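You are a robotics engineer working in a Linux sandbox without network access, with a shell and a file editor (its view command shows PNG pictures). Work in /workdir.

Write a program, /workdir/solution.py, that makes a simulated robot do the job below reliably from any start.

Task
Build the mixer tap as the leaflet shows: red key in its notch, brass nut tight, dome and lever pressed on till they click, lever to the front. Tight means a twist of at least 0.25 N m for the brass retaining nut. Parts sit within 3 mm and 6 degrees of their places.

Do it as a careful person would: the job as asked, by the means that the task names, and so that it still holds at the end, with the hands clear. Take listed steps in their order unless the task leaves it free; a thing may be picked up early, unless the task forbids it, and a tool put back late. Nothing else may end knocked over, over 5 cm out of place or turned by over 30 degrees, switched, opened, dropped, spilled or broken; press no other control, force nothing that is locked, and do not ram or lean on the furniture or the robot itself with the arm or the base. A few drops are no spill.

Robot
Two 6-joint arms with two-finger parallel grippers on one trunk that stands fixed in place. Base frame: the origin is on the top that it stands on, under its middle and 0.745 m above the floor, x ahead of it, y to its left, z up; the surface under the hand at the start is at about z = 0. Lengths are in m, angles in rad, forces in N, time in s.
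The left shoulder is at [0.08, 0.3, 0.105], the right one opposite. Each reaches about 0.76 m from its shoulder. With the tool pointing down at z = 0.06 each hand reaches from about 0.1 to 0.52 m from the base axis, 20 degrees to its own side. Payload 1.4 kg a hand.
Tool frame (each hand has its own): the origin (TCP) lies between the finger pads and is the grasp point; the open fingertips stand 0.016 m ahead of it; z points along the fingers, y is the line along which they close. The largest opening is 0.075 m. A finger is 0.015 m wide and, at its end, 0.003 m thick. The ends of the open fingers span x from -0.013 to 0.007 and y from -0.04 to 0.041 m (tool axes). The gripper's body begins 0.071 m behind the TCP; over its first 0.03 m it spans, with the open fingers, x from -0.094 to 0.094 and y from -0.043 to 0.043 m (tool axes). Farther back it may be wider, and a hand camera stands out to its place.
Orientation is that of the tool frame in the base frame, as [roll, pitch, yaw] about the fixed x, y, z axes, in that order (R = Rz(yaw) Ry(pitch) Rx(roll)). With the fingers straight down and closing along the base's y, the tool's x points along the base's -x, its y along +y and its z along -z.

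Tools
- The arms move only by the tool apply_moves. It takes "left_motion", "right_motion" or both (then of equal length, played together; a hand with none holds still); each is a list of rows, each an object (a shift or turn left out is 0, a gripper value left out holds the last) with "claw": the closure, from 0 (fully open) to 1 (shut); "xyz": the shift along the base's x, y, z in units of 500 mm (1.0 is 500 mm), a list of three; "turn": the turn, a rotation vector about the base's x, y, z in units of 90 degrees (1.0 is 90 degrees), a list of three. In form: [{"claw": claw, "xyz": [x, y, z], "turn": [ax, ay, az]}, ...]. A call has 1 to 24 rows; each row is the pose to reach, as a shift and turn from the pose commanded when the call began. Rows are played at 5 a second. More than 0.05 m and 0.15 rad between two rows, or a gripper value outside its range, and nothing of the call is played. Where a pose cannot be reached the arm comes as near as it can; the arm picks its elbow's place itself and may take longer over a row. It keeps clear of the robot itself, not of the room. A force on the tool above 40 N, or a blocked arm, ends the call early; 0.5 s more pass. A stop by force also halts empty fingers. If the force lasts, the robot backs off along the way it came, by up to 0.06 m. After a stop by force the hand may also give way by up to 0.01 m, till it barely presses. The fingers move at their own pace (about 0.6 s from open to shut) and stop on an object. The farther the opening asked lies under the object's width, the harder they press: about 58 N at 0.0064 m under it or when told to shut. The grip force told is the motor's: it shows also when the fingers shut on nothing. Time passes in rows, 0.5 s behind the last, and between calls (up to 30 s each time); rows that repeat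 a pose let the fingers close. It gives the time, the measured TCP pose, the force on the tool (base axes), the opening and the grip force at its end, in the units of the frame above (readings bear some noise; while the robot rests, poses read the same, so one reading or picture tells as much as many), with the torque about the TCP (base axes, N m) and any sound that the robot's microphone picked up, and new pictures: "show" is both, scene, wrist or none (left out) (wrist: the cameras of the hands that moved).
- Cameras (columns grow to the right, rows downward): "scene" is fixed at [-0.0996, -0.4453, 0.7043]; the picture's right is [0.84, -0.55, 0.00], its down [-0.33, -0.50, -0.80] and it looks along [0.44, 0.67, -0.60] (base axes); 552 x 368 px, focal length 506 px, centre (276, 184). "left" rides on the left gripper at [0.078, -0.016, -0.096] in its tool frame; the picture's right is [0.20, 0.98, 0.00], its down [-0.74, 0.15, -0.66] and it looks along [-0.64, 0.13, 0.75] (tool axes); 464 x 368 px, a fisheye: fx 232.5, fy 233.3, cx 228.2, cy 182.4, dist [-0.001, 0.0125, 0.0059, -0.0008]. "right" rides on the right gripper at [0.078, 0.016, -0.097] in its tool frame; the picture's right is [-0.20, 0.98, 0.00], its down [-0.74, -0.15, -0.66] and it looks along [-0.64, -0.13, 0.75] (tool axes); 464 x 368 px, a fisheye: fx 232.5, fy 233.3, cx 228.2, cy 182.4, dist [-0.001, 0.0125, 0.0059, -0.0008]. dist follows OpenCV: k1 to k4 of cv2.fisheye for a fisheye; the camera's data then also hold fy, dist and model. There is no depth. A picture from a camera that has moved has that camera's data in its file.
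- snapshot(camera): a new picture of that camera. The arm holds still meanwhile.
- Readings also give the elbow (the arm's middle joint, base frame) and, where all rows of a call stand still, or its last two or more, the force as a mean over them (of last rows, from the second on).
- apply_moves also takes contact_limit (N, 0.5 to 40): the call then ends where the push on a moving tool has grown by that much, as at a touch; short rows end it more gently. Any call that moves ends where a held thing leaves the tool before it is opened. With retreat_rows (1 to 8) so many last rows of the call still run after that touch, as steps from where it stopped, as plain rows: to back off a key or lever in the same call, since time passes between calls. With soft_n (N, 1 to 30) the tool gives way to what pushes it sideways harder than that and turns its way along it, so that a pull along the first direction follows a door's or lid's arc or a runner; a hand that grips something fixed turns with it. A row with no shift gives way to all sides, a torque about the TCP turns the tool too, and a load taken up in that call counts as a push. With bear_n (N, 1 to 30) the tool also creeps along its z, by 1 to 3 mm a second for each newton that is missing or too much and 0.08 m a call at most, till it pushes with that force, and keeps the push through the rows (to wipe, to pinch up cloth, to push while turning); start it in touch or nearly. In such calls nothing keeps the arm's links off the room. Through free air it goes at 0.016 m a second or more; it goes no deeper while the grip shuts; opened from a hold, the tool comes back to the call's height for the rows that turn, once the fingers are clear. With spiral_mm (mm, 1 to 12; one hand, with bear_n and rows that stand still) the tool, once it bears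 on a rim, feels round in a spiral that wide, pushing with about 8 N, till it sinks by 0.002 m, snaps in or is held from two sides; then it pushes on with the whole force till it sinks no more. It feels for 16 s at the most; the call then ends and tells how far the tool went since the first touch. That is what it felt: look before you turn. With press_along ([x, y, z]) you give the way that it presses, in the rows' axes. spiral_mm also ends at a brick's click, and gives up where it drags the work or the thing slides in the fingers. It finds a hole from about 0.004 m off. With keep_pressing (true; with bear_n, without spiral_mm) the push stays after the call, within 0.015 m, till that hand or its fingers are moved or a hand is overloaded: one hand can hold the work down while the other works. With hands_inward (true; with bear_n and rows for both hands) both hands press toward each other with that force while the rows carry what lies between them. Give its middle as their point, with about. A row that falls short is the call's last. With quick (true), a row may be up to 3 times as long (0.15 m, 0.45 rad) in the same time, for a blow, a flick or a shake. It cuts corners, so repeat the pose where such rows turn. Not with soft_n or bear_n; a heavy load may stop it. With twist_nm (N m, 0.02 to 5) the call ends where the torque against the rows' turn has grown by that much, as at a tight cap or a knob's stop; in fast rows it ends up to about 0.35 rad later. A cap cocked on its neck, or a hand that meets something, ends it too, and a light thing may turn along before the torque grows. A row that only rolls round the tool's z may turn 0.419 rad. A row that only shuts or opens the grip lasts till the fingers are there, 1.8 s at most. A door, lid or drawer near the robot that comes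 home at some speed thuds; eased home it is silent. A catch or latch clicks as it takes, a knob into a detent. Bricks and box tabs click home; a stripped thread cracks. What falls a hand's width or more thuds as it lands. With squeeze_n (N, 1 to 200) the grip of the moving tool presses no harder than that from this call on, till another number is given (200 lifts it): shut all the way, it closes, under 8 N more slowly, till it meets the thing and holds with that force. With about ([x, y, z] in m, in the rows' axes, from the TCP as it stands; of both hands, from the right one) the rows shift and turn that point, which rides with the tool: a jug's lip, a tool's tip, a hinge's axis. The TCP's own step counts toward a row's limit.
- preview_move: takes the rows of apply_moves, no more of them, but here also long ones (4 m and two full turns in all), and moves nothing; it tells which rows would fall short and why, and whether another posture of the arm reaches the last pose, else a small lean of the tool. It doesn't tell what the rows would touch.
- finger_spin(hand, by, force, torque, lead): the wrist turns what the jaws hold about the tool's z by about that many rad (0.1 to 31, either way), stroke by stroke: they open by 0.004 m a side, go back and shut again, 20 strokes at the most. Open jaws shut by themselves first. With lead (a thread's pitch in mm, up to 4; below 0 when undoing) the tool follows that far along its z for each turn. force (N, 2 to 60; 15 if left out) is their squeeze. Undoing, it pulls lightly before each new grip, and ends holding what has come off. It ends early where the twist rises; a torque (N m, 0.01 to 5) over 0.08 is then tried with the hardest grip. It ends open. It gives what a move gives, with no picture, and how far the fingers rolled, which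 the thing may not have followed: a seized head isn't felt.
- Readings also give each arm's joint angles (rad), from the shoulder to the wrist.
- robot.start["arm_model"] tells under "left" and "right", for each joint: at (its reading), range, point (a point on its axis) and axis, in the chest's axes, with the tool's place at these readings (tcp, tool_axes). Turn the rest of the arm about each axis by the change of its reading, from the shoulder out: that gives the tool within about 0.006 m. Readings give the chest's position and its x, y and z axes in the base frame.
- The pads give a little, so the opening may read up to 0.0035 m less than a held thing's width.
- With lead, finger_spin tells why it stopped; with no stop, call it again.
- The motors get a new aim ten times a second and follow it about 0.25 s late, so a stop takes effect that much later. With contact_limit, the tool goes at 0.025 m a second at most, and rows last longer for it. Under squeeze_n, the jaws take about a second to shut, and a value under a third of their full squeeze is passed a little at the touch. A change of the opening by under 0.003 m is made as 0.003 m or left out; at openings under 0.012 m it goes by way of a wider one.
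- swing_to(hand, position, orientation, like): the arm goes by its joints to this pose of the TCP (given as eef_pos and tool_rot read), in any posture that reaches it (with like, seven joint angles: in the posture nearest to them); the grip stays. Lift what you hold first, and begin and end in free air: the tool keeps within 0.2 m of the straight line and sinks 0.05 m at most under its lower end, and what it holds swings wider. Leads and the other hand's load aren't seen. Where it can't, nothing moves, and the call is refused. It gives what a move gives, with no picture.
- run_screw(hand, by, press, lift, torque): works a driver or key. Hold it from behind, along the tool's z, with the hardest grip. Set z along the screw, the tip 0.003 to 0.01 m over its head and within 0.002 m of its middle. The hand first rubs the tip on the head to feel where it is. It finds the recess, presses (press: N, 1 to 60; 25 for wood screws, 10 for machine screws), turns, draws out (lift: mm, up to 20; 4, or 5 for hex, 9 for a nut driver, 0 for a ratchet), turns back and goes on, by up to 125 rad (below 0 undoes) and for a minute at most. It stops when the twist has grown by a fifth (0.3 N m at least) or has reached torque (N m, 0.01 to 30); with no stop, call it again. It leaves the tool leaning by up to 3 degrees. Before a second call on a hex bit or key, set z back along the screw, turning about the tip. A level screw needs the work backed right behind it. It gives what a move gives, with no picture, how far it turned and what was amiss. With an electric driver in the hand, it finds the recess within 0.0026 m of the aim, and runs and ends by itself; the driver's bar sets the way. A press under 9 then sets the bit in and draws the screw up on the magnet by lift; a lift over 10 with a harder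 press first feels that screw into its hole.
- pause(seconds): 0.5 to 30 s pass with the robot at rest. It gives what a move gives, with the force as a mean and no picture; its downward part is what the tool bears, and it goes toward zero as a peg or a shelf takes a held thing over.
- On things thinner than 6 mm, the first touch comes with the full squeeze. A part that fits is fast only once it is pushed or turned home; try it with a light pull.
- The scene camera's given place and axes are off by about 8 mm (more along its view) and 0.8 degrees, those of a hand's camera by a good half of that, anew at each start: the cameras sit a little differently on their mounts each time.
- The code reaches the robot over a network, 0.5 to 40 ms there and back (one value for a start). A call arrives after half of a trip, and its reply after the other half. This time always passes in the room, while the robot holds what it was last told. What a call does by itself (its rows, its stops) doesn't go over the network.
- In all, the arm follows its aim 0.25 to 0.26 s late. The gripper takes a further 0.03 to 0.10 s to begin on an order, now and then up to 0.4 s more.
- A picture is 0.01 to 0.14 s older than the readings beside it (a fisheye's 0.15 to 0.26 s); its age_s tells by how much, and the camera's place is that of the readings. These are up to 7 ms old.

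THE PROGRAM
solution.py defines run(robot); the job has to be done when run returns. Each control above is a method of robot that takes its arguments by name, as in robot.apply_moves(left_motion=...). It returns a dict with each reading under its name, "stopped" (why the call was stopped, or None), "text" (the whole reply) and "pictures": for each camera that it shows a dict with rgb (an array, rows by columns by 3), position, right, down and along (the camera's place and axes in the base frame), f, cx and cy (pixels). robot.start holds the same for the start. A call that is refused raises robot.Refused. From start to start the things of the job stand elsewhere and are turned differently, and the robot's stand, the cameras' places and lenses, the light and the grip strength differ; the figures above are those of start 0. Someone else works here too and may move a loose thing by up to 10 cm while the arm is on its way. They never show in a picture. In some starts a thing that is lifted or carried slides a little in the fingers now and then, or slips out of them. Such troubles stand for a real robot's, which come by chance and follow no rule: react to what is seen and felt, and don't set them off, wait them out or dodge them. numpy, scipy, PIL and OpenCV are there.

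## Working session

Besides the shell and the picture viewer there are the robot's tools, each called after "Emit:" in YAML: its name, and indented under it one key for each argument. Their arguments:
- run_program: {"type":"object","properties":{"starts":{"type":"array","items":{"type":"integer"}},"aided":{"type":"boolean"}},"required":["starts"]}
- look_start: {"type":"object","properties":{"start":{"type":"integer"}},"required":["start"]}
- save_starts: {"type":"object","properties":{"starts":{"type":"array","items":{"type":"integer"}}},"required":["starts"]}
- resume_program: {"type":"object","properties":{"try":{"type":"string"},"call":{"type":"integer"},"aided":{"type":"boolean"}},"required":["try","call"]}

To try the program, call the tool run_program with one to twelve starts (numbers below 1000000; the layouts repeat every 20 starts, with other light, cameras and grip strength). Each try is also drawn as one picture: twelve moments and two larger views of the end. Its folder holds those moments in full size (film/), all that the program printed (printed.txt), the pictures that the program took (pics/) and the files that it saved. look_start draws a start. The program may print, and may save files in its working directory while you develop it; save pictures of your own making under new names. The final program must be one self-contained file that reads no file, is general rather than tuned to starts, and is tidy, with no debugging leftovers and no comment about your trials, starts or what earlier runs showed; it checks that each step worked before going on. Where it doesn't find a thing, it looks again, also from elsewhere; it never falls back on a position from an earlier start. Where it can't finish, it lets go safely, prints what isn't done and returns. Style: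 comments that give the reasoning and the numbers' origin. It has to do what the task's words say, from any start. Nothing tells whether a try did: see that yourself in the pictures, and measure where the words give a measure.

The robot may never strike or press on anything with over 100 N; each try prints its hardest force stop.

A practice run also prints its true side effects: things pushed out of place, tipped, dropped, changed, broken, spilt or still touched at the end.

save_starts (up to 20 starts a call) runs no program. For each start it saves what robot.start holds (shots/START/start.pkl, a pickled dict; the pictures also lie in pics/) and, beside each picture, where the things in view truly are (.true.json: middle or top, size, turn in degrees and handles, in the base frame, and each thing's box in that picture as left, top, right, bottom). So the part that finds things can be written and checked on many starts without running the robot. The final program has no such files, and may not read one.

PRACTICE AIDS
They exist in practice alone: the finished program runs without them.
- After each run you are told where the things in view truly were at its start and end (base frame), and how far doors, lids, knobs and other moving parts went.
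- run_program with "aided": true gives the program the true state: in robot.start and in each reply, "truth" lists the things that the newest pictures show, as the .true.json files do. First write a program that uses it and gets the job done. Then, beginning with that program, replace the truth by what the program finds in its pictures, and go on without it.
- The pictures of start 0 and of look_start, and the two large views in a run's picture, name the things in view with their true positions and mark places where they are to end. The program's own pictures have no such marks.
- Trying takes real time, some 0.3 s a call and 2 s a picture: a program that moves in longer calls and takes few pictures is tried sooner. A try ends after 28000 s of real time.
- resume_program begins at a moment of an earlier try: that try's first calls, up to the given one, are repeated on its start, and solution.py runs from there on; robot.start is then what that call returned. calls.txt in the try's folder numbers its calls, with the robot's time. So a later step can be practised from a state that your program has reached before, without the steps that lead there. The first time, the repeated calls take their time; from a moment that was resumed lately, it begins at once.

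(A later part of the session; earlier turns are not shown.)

```bash
cd /workdir; sed -n 230,500p src/90_job.py; cat dev/d0.py dev/rec.py dev/ed.py
```

```text
    def screw_down(self):
        """Run the nut down in strokes of the whole hand about the tap's axis, and tighten it."""
        rig, bench = self.rig, self.bench

        def stroke_costs(hand):
            """The cost per turn of strokes, by lean, first heading and number of headings."""
            costs = own_costs(NUT) + reach_costs(hand, bench.tap @ shift(z=NUT.seat), grasps(NUT), 0.04, NUT.gape, bench.things())
            costs = costs.reshape(-1, len(COMPASS))
            worst = np.maximum.accumulate([np.roll(costs, k, 1) for k in range(25)])
            return np.moveaxis((worst + 3) / np.maximum(np.arange(25) - 4, 1e-3)[:, None, None], 0, -1)

        hand, lean, first, count = self.best_reach(stroke_costs)
        lean, first, span = LEANS[lean * len(COMPASS)], COMPASS[first], COMPASS[count]
        trace("strokes", hand.side, np.degrees([lean, span]))

        def tool(angle, lift=0.0):
            """The tool at the nut, so far into a stroke."""
            height = np.clip(THREAD_START - PITCH * self.turned / (2 * np.pi), NUT.seat, THREAD_START)
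            return bench.tap @ fingers_at(height + NUT.tip + lift, first - angle, lean)

        def angle_now():
            now = inverse(bench.tap) @ rig.tool(hand)
            return wrap(first - span / 2 - np.arctan2(-now[0, 1], now[1, 1])) + span / 2

        def swing(angle, lift=0.0, **options):
            angles = np.linspace(angle_now(), angle, int(abs(angle - angle_now()) / 0.13) + 2)[1:]
            return rig.follow(hand, tool(angles, lift), **options)

        def grip_at(angle):
            rig.jaws(hand, NUT.gape)
            swing(angle)
            rig.settle(hand, tool(angle), within=1.5 * MM)
            # With this squeeze the pads slip at about 0.6 N m, which spares the thread.
            if abs(rig.jaws(hand, 0, squeeze=45) - NUT.width) > 3 * MM:
                raise Setback("the jaws shut to %.0f mm on the nut" % (rig.opening(hand) / MM))

        def tighten():
            """Twist harder and harder. True once the nut stands up to it."""
            start, felt = angle_now(), [0.0]
            while len(felt) < 14 and angle_now() - start < 25 * DEG and felt[-1] < TIGHT:
                rig.bear(hand, tool(angle_now() + DEG), bench.tap[:3, 3], torque=-min(0.15 * len(felt), TIGHT) * UP)
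                rig.move(hand, [{}] * 3)
                felt.append(rig.torque(hand)[2])
            trace("twist", np.round(felt, 2), np.degrees(angle_now() - start))
            self.turned += angle_now() - start
            rig.ease(hand)
            return np.sort(felt)[-2:].mean() > TIGHT - 0.1 or max(felt) >= TIGHT

        rig.jaws(hand, NUT.gape)
        self.go_to(hand, tool(span / 2, 0.04))
        for doubt, lift in ((3 * MM, 0.015), (1.5 * MM, 0)):
            self.see_tap(rig.look(hand), doubt)
            rig.settle(hand, tool(span / 2, lift), within=1.5 * MM)
        tight, most = False, self.turned + 6 * 2 * np.pi
        while not tight and self.turned < most:
            grip_at(0)
            try:
                free = swing(span, -MM, twist_nm=0.3)
            finally:
                self.turned += angle_now()
            trace("stroke", np.degrees(self.turned), rig.force(hand), rig.torque(hand))
            if not free or self.turned > 4.3 * 2 * np.pi:
                grip_at(span / 3)
                tight = tighten()
        # Tight long before the thread's end means that it is cocked: back it off again.
        cocked = tight and self.turned < 3 * 2 * np.pi
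        while cocked and self.turned > -span / 2:
            grip_at(span)
            swing(0)
            self.turned -= span
        rig.jaws(hand, NUT.gape)
        swing(span / 2)
        rise(rig, hand, 0.04)
        if cocked or not tight:
            self.turned = 0.0
            raise Setback("the nut binds on its thread" if cocked else "the nut turns without getting tight")
        bench.fitted[NUT] = seat_of(NUT)
        if self.inspect(NUT, hand)[2, 3] > NUT.seat + 3 * MM:
            raise Setback("the nut is tight, but not down")

    def swivel(self, goal=0.0):
        """Measure the spout's yaw from above its tube, and lead it round till that is the goal."""
        rig, bench = self.rig, self.bench
        for _ in range(6):
            yaw = yaw_of(bench.fitted[SPOUT])
            # Shorter ways cost more, but may be easier to reach.
            ends = yaw + np.clip(wrap(goal - yaw), -SWIVELS, SWIVELS)
            hand, way, k = self.best_reach(lambda hand: [
                swivel_costs(hand, bench, np.linspace(yaw, end, 4)) + 4 * abs(wrap(goal - end)) for end in ends])
            end = ends[way]

            def tool(angle, lift=0.0):
                return bench.tap @ shift(z=SPOUT.seat + lift) @ turn(2, angle) @ tube_grasps()[0][k]

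            rig.jaws(hand, TUBE_GAPE)
            self.go_to(hand, tool(yaw, LIFT))
            yaw = self.spout_yaw(hand)
            if abs(wrap(goal - yaw)) > STRAIGHT:
                rig.glide(hand, tool(yaw, LIFT / 2))
                rig.settle(hand, tool(yaw), within=2 * MM)
                # A light grip centres the tube and lets it slide.
                rig.jaws(hand, 0, squeeze=8)
                rig.follow(hand, tool(yaw + np.linspace(0, wrap(end - yaw), int(abs(wrap(end - yaw)) / 0.06) + 2)[1:]))
                rig.settle(hand, tool(end), within=MM)
                bench.fitted[SPOUT] = seat_of(SPOUT, end)
                rig.jaws(hand, TUBE_GAPE)
                rise(rig, hand, LIFT)
                yaw = self.spout_yaw(hand)
            if abs(wrap(goal - yaw)) < 1.5 * STRAIGHT:
                return
        raise Setback("the spout does not stay where it is turned to")

    def spout_yaw(self, hand):
        """Measure the fitted spout's yaw; it may have swung far from where it was."""
        bench, view = self.bench, self.rig.look(hand)
        self.see_tap(view, 2 * MM, [(SPOUT.shape, bench.tap @ bench.fitted[SPOUT])], but=SPOUT)
        pose, support = fit_spout(bench, [view])
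        trace("spout yaw", np.degrees(yaw_of(pose)), support)
        if support < SEEN:
            raise Setback("the spout does not show where it was")
        bench.fitted[SPOUT] = pose
        return yaw_of(pose)

    # ------------------------------------------------------------ the leaflet's steps

    def make_room(self):
        """Move aside the parts that could hardly be taken once the spout's tube hangs over them."""
        hands, bench = self.rig.hands, self.bench
        later = bench.with_spout(0.0)
        for part in PARTS[1:]:
            if self.grip is None:
                picks = pick_costs(hands, bench, part)
                if pick_costs(hands, later, part).min() > picks.min() + 4:
                    move = relay(hands, later, part, best_few(hands, grasps(part), picks))
                    trace("plan", part.name, "aside", move.cost)
                    if move.hand is not None:
                        self.take(part, move.hand, move.grasp)
            if self.grip is not None:
                self.set_down(later)

    def clear_way_to(self, part):
        """Swivel the spout aside if a part that is wanted has got under its tube all the same."""
        bench, now = self.bench, yaw_of(self.bench.fitted[SPOUT])
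        turns = np.array([0, -40, 40, -80, 80]) * DEG
        costs = [pick_costs(self.rig.hands, bench.with_spout(now + angle), part).min() for angle in turns]
        best = np.argmin(costs + (turns != 0) * (8 + np.abs(turns) + swivel_room(bench, now, now + turns)))
        if best:
            self.swivel(now + turns[best])

    def fetch(self, part):
        """Get a part into a hand that can put it on the tap. Returns its yaw there."""
        for detour in (4, 8, 30, 30):
            move = NO_MOVE
            if self.grip is None:
                if part is not SPOUT:
                    self.clear_way_to(part)
                move = plan(self.rig.hands, self.bench, part, detour)
                trace("plan", part.name, move.hand.side, move.cost, np.degrees(np.arccos(-move.grasp[2, 2])), move.place is None)
                self.take(part, move.hand, move.grasp)
            grip = self.grip
            costs, yaws = fitting_costs(grip.hand, self.bench, part, turn(2, COMPASS) @ inverse(grip.held))
            if move.place is None and grip.known and np.isfinite(costs[0]):
                return yaws[0]
            self.set_down()
        raise Setback("no hand can bring the %s to the tap" % part.name)

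    def fit(self, part):
        """Get a part from where it is onto its seat, and make it fast."""
        bench = self.bench
        if part not in bench.fitted:
            yaw = self.fetch(part)
            mark("taken", self, yaw)
            self.put_on(yaw)
        if part is NUT:
            self.screw_down()
        elif part.crown is not None:
            if not self.rig.clicked:
                self.press_from_above(part)
            if not self.rig.clicked:
                raise Setback("the %s has not clicked" % part.name)
            bench.fitted[part] = seat_of(part)
        self.rig.clicked = False
        self.done.append(part)

    def turn_to_front(self):
        if abs(yaw_of(self.bench.fitted[SPOUT])) > 3 * DEG:
            self.swivel()

    def stand_clear(self):
        for hand in self.free_hands():
            retire(self.rig, hand, UNKNOWN if self.bench.tap is None else self.bench.things())

    # ------------------------------------------------------------ after a setback

    def draw_back(self):
        """Take the load off the arms and raise them, with the part if a hand still has it."""
        rig, bench, grip = self.rig, self.bench, self.grip
        if grip is not None and not grip.holds():
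            bench.loose[grip.part], self.grip = grip.pose(), None
        for hand in rig.hands:
            rig.ease(hand)
            if hand not in self.free_hands():
                above = bench.tap[2, 3] + grip.part.entry + HOVER - grip.pose()[2, 3]
                rise(rig, hand, max(above, 0.005), step=0.006)
            elif rig.tool(hand)[2, 3] < 0.215:
                if rig.opening(hand) > 5 * MM:
                    rig.jaws(hand, rig.opening(hand) + 0.015)
                rise(rig, hand, 0.215 - rig.tool(hand)[2, 3])

    def look_again(self):
        """Find everything anew that is not in a hand."""
        rig, bench = self.rig, self.bench
        if bench.tap is None:
            return self.begin()
        views = [] if self.grip is None else [rig.look(self.grip.hand)]
        views += survey(rig, self.free_hands(), bench.things() + UNKNOWN)
        self.locate(views)
        if SPOUT in self.done:
            pose, support = fit_spout(bench, best_views(views, bench.tap[:3, 3])[:3])
            if support > SEEN:
                bench.fitted[SPOUT] = pose

    def insist(self, step, *what):
        """Do a step, and after a setback look again and try anew."""
        for tries_left in range(TRIES - 1, -1, -1):
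            try:
                if tries_left < TRIES - 1:
                    self.draw_back()
                    self.look_again()
                return step(*what)
            except Setback as why:
                print("Setback: %s" % why)
                trace("setback", why)
                if not tries_left:
                    raise

    def give_up(self):
        """Put down what is held and take the hands away, as far as that can be done."""
        for step in (self.draw_back, lambda: self.grip and self.set_down(), self.stand_clear):
            try:
                step()
            except Setback as why:
                print("While giving up: %s" % why)


TRIES = 7


def run(robot):
    job = Job(robot)
    try:
        job.insist(lambda: job.bench.tap is not None or job.begin())
        job.insist(job.make_room)
        for part in PARTS:
            job.insist(job.fit, part)
            mark("fitted", job, part)
            if part is SPOUT:
                job.insist(job.turn_to_front)
        # The work on the tap may have nudged the spout.
        job.insist(job.swivel)
        job.insist(job.stand_clear)
        print("The tap is built.")
    except Setback:
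        job.give_up()
        print("Not done: %s." % (", ".join(part.name for part in PARTS if part not in job.done) or "turning the spout to the front"))
NAMES={'granite offcut with the tap body':'tap','swivel spout':'spout','tap cartridge':'cartridge','brass retaining nut':'nut','chrome dome':'dome','tap lever':'lever','tap kit board':'board','mixer tap leaflet':'leaflet'}
def true_poses(things):
    o={}
    for t in things:
        n=NAMES.get(t['name']); c=np.array(t['centre']); Y=turn(2,t['yaw']*DEG)
        if n=='tap': o[n]=shift(c[0],c[1],t['foot_top_z'][1])@Y@shift(y=0.0453)
        elif n=='spout': o[n]=shift(*c)@Y@turn(0,t['tilt']*DEG)@shift(0,0.081,-0.0455)
        elif n=='board': o[n]=shift(c[0],c[1],0.009)@Y@turn(2,np.pi/2)
        elif n=='leaflet': o[n]=shift(c[0],c[1],0)@Y
        elif n: o[n]=shift(*c)@Y@shift(0,{'lever':.0405,'cartridge':.0015}.get(n,0),-{'lever':.0158,'cartridge':.0337,'nut':.007,'dome':.0142}[n])
    return o
BY={p.name:p for p in PARTS}
def truth(robot):
    T={}
    for l in robot.log: T.update(true_poses(l[2].get('truth',[])))
    return T
def mm(g): return (np.asarray(g)*np.repeat([1000,57.3],3)[:len(g)]).round(1)
def tr(name):
    for l in REC.log[::-1]:
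        for t in l[2].get('truth',[]):
            if NAMES.get(t['name'])==name: return (t['centre'],t['yaw'],t['tilt'],t['foot_top_z'][0])
def fmt(a):
    if isinstance(a,np.ndarray): return ' '.join('%g'%v for v in (mm(a) if a.shape==(6,) else a.round(2))).join('[]')
    return '%.2f'%a if isinstance(a,float) else str(a)
CUR=[None]; OUT=[]
def trace(tag,*a):
    if tag=='plan': CUR[0]=a[0]
    line='%d %s %s'%(BASE+len(REC.log)-1,tag,' '.join(fmt(x) for x in a))
    if tag.split()[0] in('lower','dab','press','held','stroke','twist','on') and CUR[0] and tr(CUR[0]): line+=' T'+str(tr(CUR[0]))
    if tag.split()[0] in('find','see') and tag.split()[1] in BY and tr(tag.split()[1]): line+=' T'+str(tr(tag.split()[1]))
    open('trace.txt','a').write(line+'\n')
BASE=0
def mark(tag,job,*more):
    """state for resuming"""
    n=BASE+len(REC.log)-1; g=job.grip; b=job.bench
    more=[m.name if isinstance(m,Part) else m for m in more]
    pickle.dump(dict(hands=[h.__dict__ for h in job.rig.hands],lead=job.rig.lead,board=b.board,tap=b.tap,loose={p.name:v for p,v in b.loose.items()},fitted={p.name:v for p,v in b.fitted.items()},
       grip=g and (g.hand.side,g.part.name,g.held),done=[p.name for p in job.done],turned=job.turned,more=more,tag=tag),open('state%d.pkl'%n,'wb'))
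    open('trace.txt','a').write('%d STATE %s\n'%(n,tag))
def load_state(robot,run,n):
    global BASE; BASE=n
    d=pickle.load(open('/workdir/runs/%s/state%d.pkl'%(run,n),'rb'))
    job=Job.__new__(Job); rig=job.rig=Rig.__new__(Rig); rig.robot=robot; rig.reply=robot.start; rig.rng=np.random.default_rng(0); rig.hands=[]; rig.lead=d['lead']; rig.clicked=False
    for hd in d['hands']:
        h=Hand.__new__(Hand); h.__dict__.update(hd); rig.hands.append(h)
    b=job.bench=Bench(); b.board=d['board']; b.tap=d['tap']; b.loose={BY[k]:v for k,v in d['loose'].items()}; b.fitted={BY[k]:v for k,v in d['fitted'].items()}
    job.done=[BY[k] for k in d['done']]; job.turned=d['turned']
    g=d['grip']; job.grip=g and Grip(rig,rig.hands[g[0]=='right'],BY[g[1]],*g[2:]); CUR[0]=g and g[1]
    return job,d['more']


import pickle, time, traceback
class Rec:
    def __init__(s, robot):
        s.r = robot; s.start = robot.start; s.Refused = robot.Refused; s.log = [('start', {}, robot.start)]
    def __getattr__(s, name):
        f = getattr(s.r, name)
        def g(**kw):
            r = f(**kw); s.log.append((name, kw, r))
            t = r.get('text', '')
            if (r.get('stopped') and 'torque' not in r['stopped']) or 'out of reach' in t or r.get('heard'):
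                line='%d !! %s %s %s' % (BASE+len(s.log) - 1, (r.get('stopped') or '')[:90], r.get('heard') or '', [l[-70:] for l in t.split('\n') if 'out of reach' in l] or '')
                open('trace.txt','a').write(line+'\n')
            return r
        return g
    def save(s): pickle.dump(s.log, open('log.pkl', 'wb'))
np.set_printoptions(precision=4, suppress=True, linewidth=170)
_inner = globals().get('run')
def run(robot):
    global REC
    rec = REC = Rec(robot); t0=time.time()
    try: (globals().get('dev') or _inner)(rec)
    except Setback as e: print('SETBACK',e)
    except Exception: print(traceback.format_exc(limit=-3)[-900:])
    finally: rec.save(); print('real %.0f s'%(time.time()-t0))
def edit(path,*pairs):
    p='/workdir/src/'+path; s=open(p).read()
    for a,b in zip(pairs[::2],pairs[1::2]):
        assert s.count(a)==1,(path,s.count(a),a)
        s=s.replace(a,b)
    open(p,'w').write(s)
def between(path,a,b,new):
    """replace from the start of a up to (not including) b"""
    p='/workdir/src/'+path; s=open(p).read()
    assert s.count(a)==1,(path,s.count(a),a)
    i=s.index(a); j=len(s) if b is None else s.index(b,i)
    open(p,'w').write(s[:i]+new+s[j:])
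```

```bash
cd /workdir; cat dev/lib.py; echo ------; cat dev/theld.py; echo ------; cat dev/theld2.py; echo -----; cat dev/tinsp.py; echo ----; cat dev/fake.py; cat tr.sh; ls runs | tail -40
```

```text
import glob,pickle,json,sys,time
sys.path.insert(0,'/workdir/dev')
from mont import mont
for _f in sorted(glob.glob('/workdir/src/*.py')): exec(compile(open(_f).read(),_f,'exec'))
np.set_printoptions(precision=4,suppress=True,linewidth=170)
def L(run):
    return pickle.load(open(glob.glob('/workdir/runs/%03d*/log.pkl'%run)[0] if isinstance(run,int) else '/workdir/runs/%s/log.pkl'%run,'rb'))
def state(log,i):
    while 'left_eef_pos' not in log[i][2]: i-=1
    return log[i][2]
def read_pose(r,h): return pose_of(r[h+'_eef_pos'],Rotation.from_euler('xyz',r[h+'_tool_rot']).as_matrix())
def V(log,i,cam=None):
    d=log[i][2]['pictures']; cam=cam or list(d)[0]; v=View(d[cam])
    if cam!='scene':
        s=state(log,i); v.hand=cam; v.reading=read_pose(s,cam); v.tool=v.reading; v.opening=s[cam+'_gripper_width']; v.mount=inverse(v.reading)@v.pose
    return v
def gam(im,g=0.7): return (255*(im/255.)**g).astype(np.uint8)
def draw(v,pts=(),centre=None,half=None,out=400,g=0.7,rot=None):
    """pts: list of Nx3 base-frame arrays; upright crop about centre (+-half m) or the whole picture"""
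    cols=[(0,255,0),(0,0,255),(255,128,0),(0,255,255),(255,0,255)]
    if centre is None:
        s=out/368; im=cv2.resize(gam(v.rgb[...,::-1],g),None,fx=s,fy=s,interpolation=cv2.INTER_CUBIC); f=lambda P:(v.project(P)+.5)*s-.5
    else:
        T=np.array(centre,float); a=unit(T-v.eye); r=unit(np.cross(a,UP)); d=np.cross(a,r); res=2*half/out; D=length(T-v.eye)
        x,y=np.meshgrid((np.arange(out)-out/2)*res,(np.arange(out)-out/2)*res)
        im=gam(sample(v.rgb,v.project(T+x[...,None]*r+y[...,None]*d),cv2.INTER_CUBIC)[...,::-1],g).copy()
        f=lambda P:np.c_[(P-v.eye)@r,(P-v.eye)@d]/((P-v.eye)@a)[:,None]*D/res+out/2
    for k,P in enumerate(pts):
        if len(P):
            for u in f(np.asarray(P)):
                if np.abs(u).max()<5000: cv2.circle(im,(int(u[0]*16),int(u[1]*16)),12,cols[k%5],-1,cv2.LINE_AA,4)
    if centre is None and v.hand and rot is not False: im=cv2.rotate(im,cv2.ROTATE_180)
    return im
def outline(v,shape,pose,px=4,hiding=()):
    back=inverse(pose); e=carry(back,v.eye)
    return carry(pose,seen_contours(shape,e,px*length(e)/v.focal[0],[(o,back@p) for o,p in hiding])[0])
def start(s): return [('start',{},pickle.load(open('/workdir/shots/%d/start.pkl'%s,'rb')))]
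def HV(log,i,hands,cam=None):
    v=V(log,i,cam); v.hand=hands[v.hand]; v.hand.place(v); v.i=i; return v
def calib(log,idx,st=None):
    hands={h:Hand(h,st or log[0][2]) for h in('left','right')}
    views=[HV(log,i,hands,h) for i in idx for h in (log[i][2].get('pictures') or {}) if h!='scene']
    q=[hd.find_mount([v for v in views if v.hand is hd][:6]) for hd in hands.values()]
    return hands,views,q,calibrate(list(hands.values()),views)
NAMES={'granite offcut with the tap body':'tap','swivel spout':'spout','tap cartridge':'cartridge','brass retaining nut':'nut','chrome dome':'dome','tap lever':'lever','tap kit board':'board','mixer tap leaflet':'leaflet'}
def true_poses(things):
    o={}
    for t in things:
        n=NAMES.get(t['name']); c=np.array(t['centre']); Y=turn(2,t['yaw']*DEG)
        if n=='tap': o[n]=shift(c[0],c[1],t['foot_top_z'][1])@Y@shift(y=0.0453)
        elif n=='spout': o[n]=shift(*c)@Y@turn(0,t['tilt']*DEG)@shift(0,0.081,-0.0455)
        elif n=='board': o[n]=shift(c[0],c[1],0.009)@Y@turn(2,np.pi/2)
        elif n=='leaflet': o[n]=shift(c[0],c[1],0)@Y
        elif n: o[n]=shift(*c)@Y@shift(0,{'lever':.0405,'cartridge':.0015}.get(n,0),-{'lever':.0158,'cartridge':.0337,'nut':.007,'dome':.0142}[n])
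    return o
def S(s):
    log=pickle.load(open(glob.glob('/workdir/runs/00[789]_start%d/log.pkl'%s)[0],'rb'))
    T={}
    for l in log: T.update(true_poses(l[2].get('truth',[])))
    return log,T
def SC(s,fresh=False):
    """calibrated survey of start s (cached poses)"""
    import os
    log,T=S(s); idx=[i for i,l in enumerate(log) if l[2].get('pictures')]; f='/workdir/dev/cache/s%d.pkl'%s
    if fresh or not os.path.exists(f):
        hands,views,q,n=calib(log,idx); os.makedirs('/workdir/dev/cache',exist_ok=True)
        pickle.dump(({k:h.__dict__ for k,h in hands.items()},[v.pose for v in views],q,n),open(f,'wb'))
    hd,poses,q,n=pickle.load(open(f,'rb'))
    hands={k:Hand(k,log[0][2]) for k in hd}
    for k in hd: hands[k].__dict__.update(hd[k])
    views=[HV(log,i,hands,h) for i in idx for h in log[i][2]['pictures'] if h!='scene']
    for v,p in zip(views,poses): v.pose=p; v.tool=p@inverse(v.hand.mount)
    return hands,views,T,(q,n)
def ST(f):
    d=pickle.load(open('/workdir/runs/'+f,'rb')); hands={}
    for hd in d['hands']:
        h=Hand.__new__(Hand); h.__dict__.update(hd); hands[h.side]=h
    return hands,d
def mm(g): return (np.asarray(g)*np.repeat([1000,57.3],3)[:len(g)]).round(1)
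def pics(log): return [i for i,l in enumerate(log) if l[2].get('pictures')]

BY={p.name:p for p in PARTS}
def bench_of(T):
    b=Bench(); b.board=T['board']; b.tap=T['tap']; b.loose={P:T[P.name] for P in PARTS}; return b
def HB(s):
    log,T=S(s); hd=pickle.load(open('/workdir/dev/cache/s%d.pkl'%s,'rb'))[0]
    hands=[Hand(k,log[0][2]) for k in('left','right')]
    for h in hands: h.__dict__.update(hd[h.side])
    return hands,bench_of(T)
def R(run):
    """log, hands and the latest state of a run"""
    log=L(run); fs=sorted(glob.glob('/workdir/runs/%s/state*.pkl'%run),key=lambda f:int(f.split('state')[-1][:-4]))
    return log,ST(fs[0].split('runs/')[1])[0]
def TT(log,i):
    T={}
    for l in log[:i+1]: T.update(true_poses(l[2].get('truth',[])))
    return T
def RS(run):
    """calibrated first survey of a full run (cached)"""
    import os
    log=L(run); idx=pics(log)[:13]; f='/workdir/dev/cache/%s.pkl'%run
    if not os.path.exists(f):
        hands={h:Hand(h,log[0][2]) for h in('left','right')}
        views=[HV(log,i,hands,h) for i in idx for h in log[i][2]['pictures'] if h!='scene']
        q=[hd.find_mount([v for v in views if v.hand is hd]) for hd in hands.values()]; n=calibrate(list(hands.values()),views)
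        pickle.dump(({k:h.__dict__ for k,h in hands.items()},[v.pose for v in views],q,n),open(f,'wb'))
    hd,poses,q,n=pickle.load(open(f,'rb'))
    hands={k:Hand(k,log[0][2]) for k in hd}
    for k in hd: hands[k].__dict__.update(hd[k])
    views=[HV(log,i,hands,h) for i in idx for h in log[i][2]['pictures'] if h!='scene']
    for v,p in zip(views,poses): v.pose=p; v.tool=p@inverse(v.hand.mount)
    return hands,views,TT(log,idx[-1]),(q,n)
def SS_(s): return SC(int(s)) if str(s).isdigit() else RS(s)
------
exec(open('/workdir/dev/lib.py').read())
import os
def cases():
    out=[]
    for run in sorted(glob.glob('/workdir/runs/027_start*')):
        run=run.split('/')[-1]; log=None
        for f in sorted(glob.glob('/workdir/runs/%s/state*.pkl'%run),key=lambda f:int(f.split('state')[-1][:-4])):
            hands,d=ST(f.split('runs/')[1])
            if d['tag']!='taken': continue
            n=int(f.split('state')[-1][:-4]); log=log or L(run)
            side,name,held=d['grip']; vs=[]
            for i in [p for p in pics(log) if p>n][:3]:
                t=[t for t in log[i][2]['truth'] if NAMES.get(t['name'])==name]
                if side in log[i][2]['pictures'] and t and abs(log[i][2][side+'_gripper_width']-BY[name].width)<0.003:
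                    vs.append(({'pictures':{side:log[i][2]['pictures'][side]},**{k:v for k,v in log[i][2].items() if k.startswith(side)}},t[0],i))
            if vs: out.append((run,hands[side].__dict__,name,held,vs))
    return out
f='/workdir/dev/cache/held.pkl'
if not os.path.exists(f): pickle.dump(cases(),open(f,'wb'))
C=pickle.load(open(f,'rb'))
def view_of(hd,r):
    h=Hand.__new__(Hand); h.__dict__.update(hd)
    v=View(r['pictures'][h.side]); v.hand,v.reading,v.opening=h,h.reading(r),r[h.side+'_gripper_width']; h.place(v); return v
def est(part,held,v,piv,sx,sz,yaw):
    heading=np.arctan2(-held[1,0],held[1,1])
    h=(inverse(held)@np.r_[PAD,1])[2] if piv[0] else 0
    pose,s=fit_shape([v],placed(part.shape,shift(z=-h)),held@shift(z=h),[sx*MM,0.3*MM,sz*MM,0.3*DEG,piv[1]*DEG,yaw*DEG*bool(part.limb)],rider=lambda v:v.tool,heading=heading)
    return pose@shift(z=-h),s
if __name__=='__main__':
  for run,hd,name,held0,vs in C:
    if name not in sys.argv[1:]: continue
    part=BY[name]; V_=[view_of(hd,r) for r,t,i in vs]
    line='%-12s %-9s T tilt %s yaw %s |'%(run,name,[t['tilt'] for r,t,i in vs],[t['yaw'] for r,t,i in vs][-1])
    for args in (((0,1.3),1,1,2),((1,3),1,1,2),((1,5),0.7,1.5,2)):
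        held=held0; res=[]
        for v in V_:
            held,s=est(part,held,v,*args); res.append(np.degrees(lean_of(v.tool@held)))
        line+=' %s %.0f %.2f |'%(' '.join('%.1f'%x for x in res),np.degrees(yaw_of(v.tool@held)),s)
    print(line,flush=True)
------
import sys; names=sys.argv[1:]
src=open('/workdir/dev/theld.py').read().split("if __name__")[0]; exec(src)
def signed(pose,tool):
    x=unit(np.cross(tool[:3,1],UP)); return np.degrees(pose[:3,2]@x)
for run,hd,name,held0,vs in C:
    if name not in names: continue
    part=BY[name]; V_=[view_of(hd,r) for r,t,i in vs]
    line='%-12s %-9s lean %2.0f T tilt %s |'%(run,name,np.degrees(np.arccos(-V_[0].tool[2,2])),[t['tilt'] for r,t,i in vs])
    line+=' prior %s |'%' '.join('%4.1f'%signed(v.tool@held0,v.tool) for v in V_)
    for args in (((1,2),1,1,2),((1,6),1.5,2,2)):
        res=[est(part,held0,v,*args) for v in V_]
        line+=' %s %.2f |'%(' '.join('%4.1f'%signed(v.tool@h,v.tool) for v,(h,s) in zip(V_,res)),np.mean([s for h,s in res]))
    print(line,flush=True)
-----
exec(open('/workdir/dev/lib.py').read())
for run in sorted(glob.glob('/workdir/runs/027_start*')):
    run=run.split('/')[-1]; log=None
    for line in open('/workdir/runs/%s/trace.txt'%run):
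        w=line.split()
        if w[1:3]!=['on','tap']: continue
        n=int(w[0]); part=BY[w[3]]
        sts=sorted(int(f.split('state')[-1][:-4]) for f in glob.glob('/workdir/runs/%s/state*.pkl'%run))
        k=[s for s in sts if s>=n]
        if not k or k[0]>n: continue
        hands,d=ST('%s/state%d.pkl'%(run,n)); log=log or L(run)
        b=Bench(); b.tap=d['tap']; b.fitted={BY[k]:v for k,v in d['fitted'].items()}
        v=HV(log,n,hands); guess=b.fitted[part]; res=[]
        for up in np.arange(0,part.entry-part.seat+3*MM,6*MM):
            tilt=(0.7 if up==0 else 2.5)*DEG
            pose,s=fit_shape([v],part.shape,b.tap@shift(z=up)@guess,[0.5*MM,0.5*MM,3*MM,tilt,tilt,3*DEG*part.keyed],[(b.tap_shape(part),b.tap)])
            res.append('%.0f:%.2f'%(((inverse(b.tap)@pose)[2,3]-part.seat)/MM,s))
        print(run,part.name[:3],line.split('T(')[-1].strip()[14:],' '.join(res),flush=True)
----
def fake_job(run,n,call=None):
    """a Job as it stood at a saved state, without a robot"""
    hands,d=ST('%s/state%d.pkl'%(run,n)); log=L(run)
    job=Job.__new__(Job); rig=job.rig=Rig.__new__(Rig); rig.reply=log[call or n][2]; rig.rng=np.random.default_rng(0); rig.hands=list(hands.values()); rig.lead=d['lead']; rig.clicked=False
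    b=job.bench=Bench(); b.board=d['board']; b.tap=d['tap']; b.loose={BY[k]:v for k,v in d['loose'].items()}; b.fitted={BY[k]:v for k,v in d['fitted'].items()}
    job.done=[BY[k] for k in d['done']]; job.turned=d['turned']; g=d['grip']; job.grip=g and Grip(rig,hands[g[0]],BY[g[1]],*g[2:])
    return job,log
def trace(*a): pass
def mark(*a): pass
#!/bin/bash
# tr.sh RUN_startS [from] [to] : compact trace
awk -v a=${2:-0} -v b=${3:-99999} '$1>=a && $1<=b' runs/$1/trace.txt | cut -c1-150 | awk '{k=$2; if((k=="lower"||k=="press"||k=="stroke")&&k==p){n++; last=$0; next} if(n>0){print last}; n=0; if(k!="STATE")print; p=k}'
009_start15
009_start16
009_start17
009_start18
009_start19
010_start2
011_start2
012_start2
013_start2
014_start2
015_start2
016_start2
017_start2
018_start2
019_start2
020_start2
021_start2
022_start0
023_start0
023_start2
024_start2
025_start2
026_start1
026_start10
026_start13
026_start18
026_start4
026_start6
027_start0
027_start1
027_start11
027_start12
027_start18
027_start19
027_start3
027_start5
027_start6
027_start7
027_start8
027_start9
```

```bash
cd /workdir; for p in spout cartridge nut dome lever; do grep -h "on tap $p" runs/027_start*/trace.txt runs/026*/trace.txt | cut -c1-140; done; for r in runs/027_start*; do grep -B3 "on tap cartridge" $r/trace.txt | grep press | tail -1 | cut -c1-150; done
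```

```text
101 on tap spout [0.8 -0.5 -74 1.2 -0.3 -66] 0.55 T([0.336, 0.066, 0.113], 79.0, 1, 0.065)
104 on tap spout [0.1 0.8 -73.2 0.9 -0.1 2.7] 0.53 T([0.323, 0.167, 0.114], -88.0, 0, 0.068)
104 on tap spout [-0.4 0.7 -73.7 1.3 -0.4 1.3] 0.41 T([0.369, 0.123, 0.113], 56.0, 2, 0.065)
182 on tap spout [0.2 -0.4 -73.3 0.8 -2 -145.2] 0.51 T([0.257, 0.204, 0.114], -130.0, 1, 0.066)
100 on tap spout [-0.3 0.6 -74.3 1.2 -0.1 -0.8] 0.60 T([0.36, 0.075, 0.114], 25.0, 1, 0.067)
100 on tap spout [-0.3 0.3 -72.7 1.5 -0.2 -4.1] 0.60 T([0.295, 0.16, 0.114], -128.0, 0, 0.068)
100 on tap spout [-0.5 0.4 -73.9 1.6 -0.6 2.5] 0.46 T([0.326, 0.005, 0.113], 1.0, 1, 0.065)
137 on tap spout [-0.2 0.8 -74.3 1 -0.5 3.3] 0.62 T([0.318, 0.083, 0.113], -43.0, 1, 0.065)
101 on tap spout [-0.2 0.8 -78.6 0.9 -0.5 3.5] 0.32 T([0.384, 0.052, 0.165], 15.0, 4, 0.112)
130 on tap spout [-0.1 0.5 -76 2.2 -0.1 4.8] 0.51 T([0.373, 0.126, 0.114], -12.0, 1, 0.067)
98 on tap spout [-0 0.7 -74.4 1.1 -0.4 2.6] 0.45 T([0.312, 0.194, 0.113], 107.0, 1, 0.065)
97 on tap spout [0.6 -0.2 -72.4 1 -0.5 -66.9] 0.52 T([0.336, 0.064, 0.114], 78.0, 1, 0.067)
75 on tap spout [0.7 0.2 -75.2 0.9 -1.1 -80.3] 0.20 T([0.407, -0.084, 0.164], 76.0, 8, 0.103)
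168 on tap spout [-0.2 0.7 -74.3 1.6 0.3 -1.6] 0.51 T([0.346, 0.017, 0.113], 165.0, 2, 0.065)
479 on tap spout [0.1 0.5 -72 1.5 0.2 -1.8] 0.56 T([0.334, -0.022, 0.177], 167.0, 0, 0.162)
491 on tap spout [0 0.6 -71.3 1.3 0.1 0.1] 0.64 T([0.334, -0.022, 0.177], 167.0, 0, 0.162)
96 on tap spout [-0.4 0.3 -72.4 1.6 -0.3 -3.2] 0.64 T([0.365, 0.176, 0.114], -172.0, 1, 0.066)
405 on tap spout [-0.2 0.6 -71.5 1.5 -0.2 -4.7] 0.58 T([0.366, 0.135, 0.177], -166.0, 0, 0.162)
417 on tap spout [-0.2 0.6 -73 1.5 -0.2 -0.7] 0.60 T([0.366, 0.135, 0.177], -166.0, 0, 0.162)
99 on tap spout [0.5 0.6 -73.1 0.9 -1.1 -70.6] 0.58 T([0.251, 0.107, 0.113], -56.0, 1, 0.065)
92 on tap spout [0.5 0.5 -74.7 1.8 0.1 1.1] 0.61 T([0.31, -0.144, 0.113], 128.0, 2, 0.064)
445 on tap spout [-0.1 0.6 -72.6 1.2 -0.1 0.8] 0.62 T([0.278, -0.169, 0.177], 128.0, 0, 0.162)
197 on tap cartridge [-0.2 0 -34.5 -0.2 0 -0.5] 0.64 T([0.257, 0.082, 0.143], 145.0, 0, 0.109)
187 on tap cartridge [0.1 0 -33.8 -0.1 -0.1 1.8] 0.55 T([0.402, 0.171, 0.145], -90.0, 2, 0.111)
184 on tap cartridge [0.1 0.2 -34.2 -0.3 0.1 1.8] 0.61 T([0.302, 0.167, 0.143], 56.0, 1, 0.109)
270 on tap cartridge [0 -0.1 -34 -0.3 0 -0.5] 0.61 T([0.32, 0.15, 0.143], 16.0, 0, 0.109)
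171 on tap cartridge [0.1 -0.1 -34.6 -0.1 0.1 -0.5] 0.65 T([0.358, 0.111, 0.143], -124.0, 1, 0.109)
189 on tap cartridge [0 -0.2 -33.7 0.1 -0.5 0.2] 0.58 T([0.325, 0.085, 0.143], -3.0, 1, 0.109)
246 on tap cartridge [-0.2 0.1 -34.3 -0 -0.5 1.2] 0.64 T([0.372, 0.141, 0.143], -45.0, 1, 0.109)
198 on tap cartridge [-0.1 -0.1 -37.1 -0.2 -0.2 1] 0.34 T([0.391, 0.204, 0.152], -16.0, 3, 0.118)
222 on tap cartridge [-0 -0.1 -34.1 -0.3 0.1 1.6] 0.66 T([0.236, 0.17, 0.143], 106.0, 1, 0.109)
242 on tap cartridge [0 0.1 -34.1 -0.1 0.4 -1] 0.55 T([0.324, -0.06, 0.143], 167.0, 1, 0.109)
152 on tap cartridge [0.1 -0.2 -34.1 0.2 0.3 -0.6] 0.57 T([0.376, 0.097, 0.143], -170.0, 0, 0.109)
169 on tap cartridge [0 -0 -34.1 -0 -0.1 -0.8] 0.64 T([0.248, -0.193, 0.143], 127.0, 1, 0.109)
241 on tap nut [0.2 0.5 -3.1 -0.8 -0.2 0] 0.58 T([0.256, 0.081, 0.147], -49.0, 0, 0.14)
332 on tap nut [0.2 -0.2 -9.9 -0 0.3 0] 0.60 T([0.256, 0.081, 0.141], -57.0, 0, 0.134)
234 on tap nut [-0.3 -0.5 -4.1 0.8 -0.2 0] 0.51 T([0.404, 0.171, 0.147], -68.0, 0, 0.14)
339 on tap nut [-0.2 -0.6 -9.9 0.6 -0 0] 0.53 T([0.405, 0.17, 0.141], -76.0, 0, 0.134)
236 on tap nut [-0.5 -0.5 -3.5 0 -1 0] 0.58 T([0.301, 0.168, 0.147], -131.0, 0, 0.14)
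348 on tap nut [0.1 0.6 -10.5 -0.4 -0.1 0] 0.48 T([0.302, 0.168, 0.141], -137.0, 0, 0.134)
325 on tap nut [-0.4 -0.2 -3.6 0.4 -0.6 0] 0.77 T([0.319, 0.152, 0.147], -56.0, 0, 0.14)
427 on tap nut [-0.5 0.5 -9.3 -0.4 -0.2 -0] 0.41 T([0.319, 0.152, 0.141], -65.0, 0, 0.134)
220 on tap nut [0.5 -0.3 -3.5 0.1 1 0] 0.63 T([0.359, 0.11, 0.147], -132.0, 0, 0.14)
359 on tap nut [0.1 -0.5 -9.4 0.4 -0.1 0] 0.58 T([0.359, 0.11, 0.141], -142.0, 0, 0.134)
239 on tap nut [0.1 -0.6 -3.8 0.1 0.1 0] 0.54 T([0.325, 0.086, 0.147], -40.0, 0, 0.14)
332 on tap nut [0 -0.2 -9.9 0.1 -0.2 -0] 0.50 T([0.326, 0.086, 0.141], -47.0, 0, 0.134)
297 on tap nut [0.1 -0.3 -3.8 0.5 0.3 0] 0.66 T([0.373, 0.143, 0.147], 5.0, 0, 0.14)
382 on tap nut [-0.7 -0.3 -9.8 0.3 -0.6 -0] 0.57 T([0.374, 0.142, 0.141], -3.0, 0, 0.134)
369 on tap nut [-0.4 0.1 -0 0.2 -0.4 0] 0.53 T([0.391, 0.206, 0.15], -77.0, 1, 0.143)
266 on tap nut [0.3 0.2 -3.8 -0.2 0.3 0] 0.42 T([0.234, 0.17, 0.147], 144.0, 0, 0.14)
357 on tap nut [0.5 -0 -9.5 -0.2 0.4 -0] 0.43 T([0.234, 0.17, 0.141], 135.0, 0, 0.134)
288 on tap nut [0.2 0.2 -3.9 0 0.2 -0] 0.46 T([0.324, -0.061, 0.147], 35.0, 0, 0.14)
385 on tap nut [0.6 0.4 -10 -0.7 0.4 -0] 0.55 T([0.324, -0.061, 0.141], 27.0, 0, 0.134)
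215 on tap nut [0.5 0.1 -3.6 -0.6 0.7 -0] 0.75 T([0.377, 0.096, 0.147], -65.0, 0, 0.14)
299 on tap nut [0.5 -0.2 -10 0.2 0.4 0] 0.52 T([0.377, 0.096, 0.141], -74.0, 0, 0.134)
218 on tap nut [0.2 0.4 -3.8 -0.7 0.2 0] 0.52 T([0.246, -0.194, 0.147], -98.0, 0, 0.14)
307 on tap nut [-0.2 0.9 -9.6 -0.8 0.1 -0] 0.54 T([0.246, -0.194, 0.141], -107.0, 0, 0.134)
377 on tap dome [-0 -0.1 -11.7 -0.2 -0.2 -157.5] 0.45 T([0.256, 0.081, 0.144], -162.0, 0, 0.129)
390 on tap dome [-0.4 0.2 -16.7 -0.1 0.1 172.5] 0.39 T([0.405, 0.17, 0.144], -54.0, 0, 0.129)
400 on tap dome [0 0.2 -15.4 0.3 -0.2 -142.5] 0.45 T([0.302, 0.168, 0.144], -42.0, 0, 0.129)
478 on tap dome [0.1 0 -12.1 0.1 -0.6 -120] 0.40 T([0.319, 0.152, 0.144], -65.0, 0, 0.129)
463 on tap dome [-0.4 -0.1 -13 -0.1 0 157.5] 0.39 T([0.359, 0.11, 0.144], -170.0, 0, 0.129)
379 on tap dome [0.2 -0 -13 -0.1 0.2 -135] 0.39 T([0.326, 0.086, 0.144], 17.0, 0, 0.129)
401 on tap dome [-0 -0 -12 -0.2 0.4 127.5] 0.43 T([0.234, 0.17, 0.144], -37.0, 0, 0.129)
430 on tap dome [0.1 -0 -11.2 0 0.1 157.5] 0.42 T([0.324, -0.061, 0.144], -36.0, 0, 0.129)
349 on tap dome [-0.3 -0.4 -13.4 0.1 -0.1 82.5] 0.44 T([0.377, 0.096, 0.144], -87.0, 0, 0.129)
381 on tap dome [0.2 0.2 -12.1 -0.2 -0.3 -127.5] 0.50 T([0.246, -0.194, 0.144], -1.0, 0, 0.129)
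460 on tap lever [-0.4 -0.3 17.1 0.9 -0.3 -1] 0.55 T([0.28, 0.114, 0.177], 145.0, 0, 0.162)
434 on tap lever [0.4 0.4 17.2 0.4 0.2 -0] 0.59 T([0.364, 0.171, 0.177], -91.0, 0, 0.162)
475 on tap lever [-0.5 -0.2 17.5 -0.6 -0.1 0.4] 0.49 T([0.335, 0.145, 0.177], 56.0, 0, 0.162)
540 on tap lever [0.5 0 17.8 0.4 0.7 -2.7] 0.65 T([0.327, 0.112, 0.177], 11.0, 0, 0.162)
510 on tap lever [0.3 -0.3 18.1 -0.6 0.2 0.4] 0.52 T([0.325, 0.133, 0.177], -123.0, 0, 0.162)
459 on tap lever [0.1 -0 17.6 -0 0.1 0.3] 0.64 T([0.323, 0.046, 0.177], -3.0, 0, 0.162)
469 on tap lever [-0.4 0.2 18.9 -0.6 -0 1.9] 0.54 T([0.274, 0.182, 0.177], 107.0, 0, 0.162)
475 on tap lever [0.4 -0.2 17 -0.8 0.4 -0.1] 0.69 T([0.334, -0.022, 0.177], 167.0, 0, 0.162)
402 on tap lever [1.1 0.3 15.4 0.8 0.2 2.8] 0.62 T([0.366, 0.135, 0.177], -166.0, 0, 0.162)
442 on tap lever [-0.1 -0.2 17.4 0.2 0.3 0.2] 0.55 T([0.278, -0.169, 0.177], 128.0, 0, 0.162)
193 press [0.4 0.8 -42.6 0.6 0 0.1] [0.7 0.6 23.4] 17.50 T([0.257, 0.082, 0.143], 145.0, 0, 0.109)
183 press [-0.9 0.9 -40.3 0.5 0.1 0.3] [1.3 2.2 21.1] 20.00 T([0.402, 0.171, 0.145], -90.0, 2, 0.111)
180 press [0.7 -0.1 -40.3 0.1 0.1 0.1] [1.1 -1.4 19.5] 15.00 T([0.302, 0.167, 0.143], 56.0, 2, 0.109)
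266 press [3.7 3.3 -40.2 0.2 -0.4 -0.1] [-1.6 0.1 23.7] 20.00 T([0.32, 0.15, 0.143], 14.0, 1, 0.109)
167 press [-0.2 -0.2 -40.1 0 0.4 0] [-2.7 -5.4 20.2] 17.50 T([0.358, 0.111, 0.143], -124.0, 0, 0.109)
185 press [-2.1 0.7 -41.5 0 0.5 -0.2] [-4.5 -6.7 24.7] 20.00 T([0.326, 0.085, 0.143], -3.0, 0, 0.109)
242 press [-0.5 -1.4 -41.3 -0.3 0.6 -0.2] [-2.8 1.9 20] 20.00 T([0.372, 0.142, 0.143], -45.0, 1, 0.109)
194 press [-1.2 -0 -28.1 -0.1 0.3 -0.2] [-5.9 -0.1 27.8] 20.00 T([0.391, 0.204, 0.152], -16.0, 3, 0.118)
218 press [-0.4 1.7 -38.7 0.3 -0 0.1] [-4 3.5 28] 20.00 T([0.236, 0.17, 0.143], 107.0, 1, 0.109)
```

```bash
cd /workdir; grep -h '!!' runs/027*/trace.txt runs/026*/trace.txt | cut -d' ' -f3- | cut -c1-70 | sed 's/[0-9.]\+/N/g' | sort | uniq -c | sort -rn | head -20; grep -h setback runs/027*/trace.txt runs/026*/trace.txt | cut -d' ' -f3- | sort | uniq -c | sort -rn; tail -5 runs/027_start18/trace.txt; tail -3 runs/027_start18/calls.txt; cat dev/score.py
```

```text
     20  snap 
      7 stopped in row N (left hand): the force on the tool passed its limit a
      6   [": the arm would meet the robot's body; short by N m and N 
      3 stopped in row N (right hand): the arm was blocked; the commanded pose
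      3 stopped in row N (left hand): the held thing left the tool; the comman
      3   ['t N at its end (N is at the shoulder); short by N m and N 
      1   [" can't take that pose from this posture; short by N m and N 
      8 the cartridge is not where it was
      7 the spout does not show where it was
      6 the spout cannot be made out
      5 the left arm cannot reach along that way
      4 the tap is nowhere to be seen
      3 the right arm finds no clear way
      3 the nut turns without getting tight
      3 stopped in row 3 (left hand): the force on the tool passed its limit at 40 N (the readings are from after the stop)
      3 stopped in row 1 (right hand): the arm was blocked; the commanded pose is now the measured one
      2 stopped in row 5 (left hand): the force on the tool passed its limit at 40 N (the readings are from after the stop)
      1 the spout hangs on an edge, 80 mm over its seat
      1 the spout hangs on an edge, 68 mm over its seat
      1 the spout does not show on the tap
      1 the right arm cannot reach along that way
      1 the nut hangs on an edge, 10 mm over its seat
      1 the left arm finds no clear way
      1 the dome is not where it was
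      1 stopped in row 6 (left hand): the held thing left the tool; the commanded pose is now the measured one
      1 stopped in row 4 (left hand): the held thing left the tool
      1 stopped in row 4 (left hand): the force on the tool passed its limit at 40 N (the readings are from after the stop)
      1 stopped in row 3 (left hand): the held thing left the tool
540 see tap [0.2 0.2 -0.7 0 -0.1 -0] 0.62
540 on tap lever [0.5 0 17.8 0.4 0.7 -2.7] 0.65 T([0.327, 0.112, 0.177], 11.0, 0, 0.162)
540 STATE fitted
543 see tap [-5.9 -0.4 4.7 0.4 -0.8 0.1] 0.54
543 spout yaw 0.65 0.51
542 805.2 s apply_moves
543 806.2 s apply_moves
544 812.7 s apply_moves
"""final truth of a run: yaws relative to the slab, offsets from the ideal places"""
exec(open('/workdir/dev/lib.py').read())
for run in sorted(glob.glob('/workdir/runs/%s_start*'%sys.argv[1]),key=lambda r:int(r.split('start')[-1])):
    run=run.split('/')[-1]; log=L(run); T={}; T0={}
    for l in log:
        for t in l[2].get('truth',[]): T[NAMES.get(t['name'])]=t; T0.setdefault(NAMES.get(t['name']),t)
    if 'tap' not in T: print(run,'no truth'); continue
    y=T['tap']['yaw']; w=lambda a:(a+180)%360-180
    print('%-14s calls %4d'%(run,len(log)),' '.join('%s z%.0f y%+.0f t%d |'%(n[:3],T[n]['centre'][2]*1000,w(T[n]['yaw']-y)*(n in('spout','cartridge','lever')),T[n]['tilt']) for n in('spout','cartridge','nut','dome','lever')),
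      'slab moved %.0f mm %.0f deg'%(length(np.subtract(T['tap']['centre'],T0['tap']['centre']))*1000,w(y-T0['tap']['yaw'])),open('/workdir/runs/%s/printed.txt'%run).read().count('Setback'))
```

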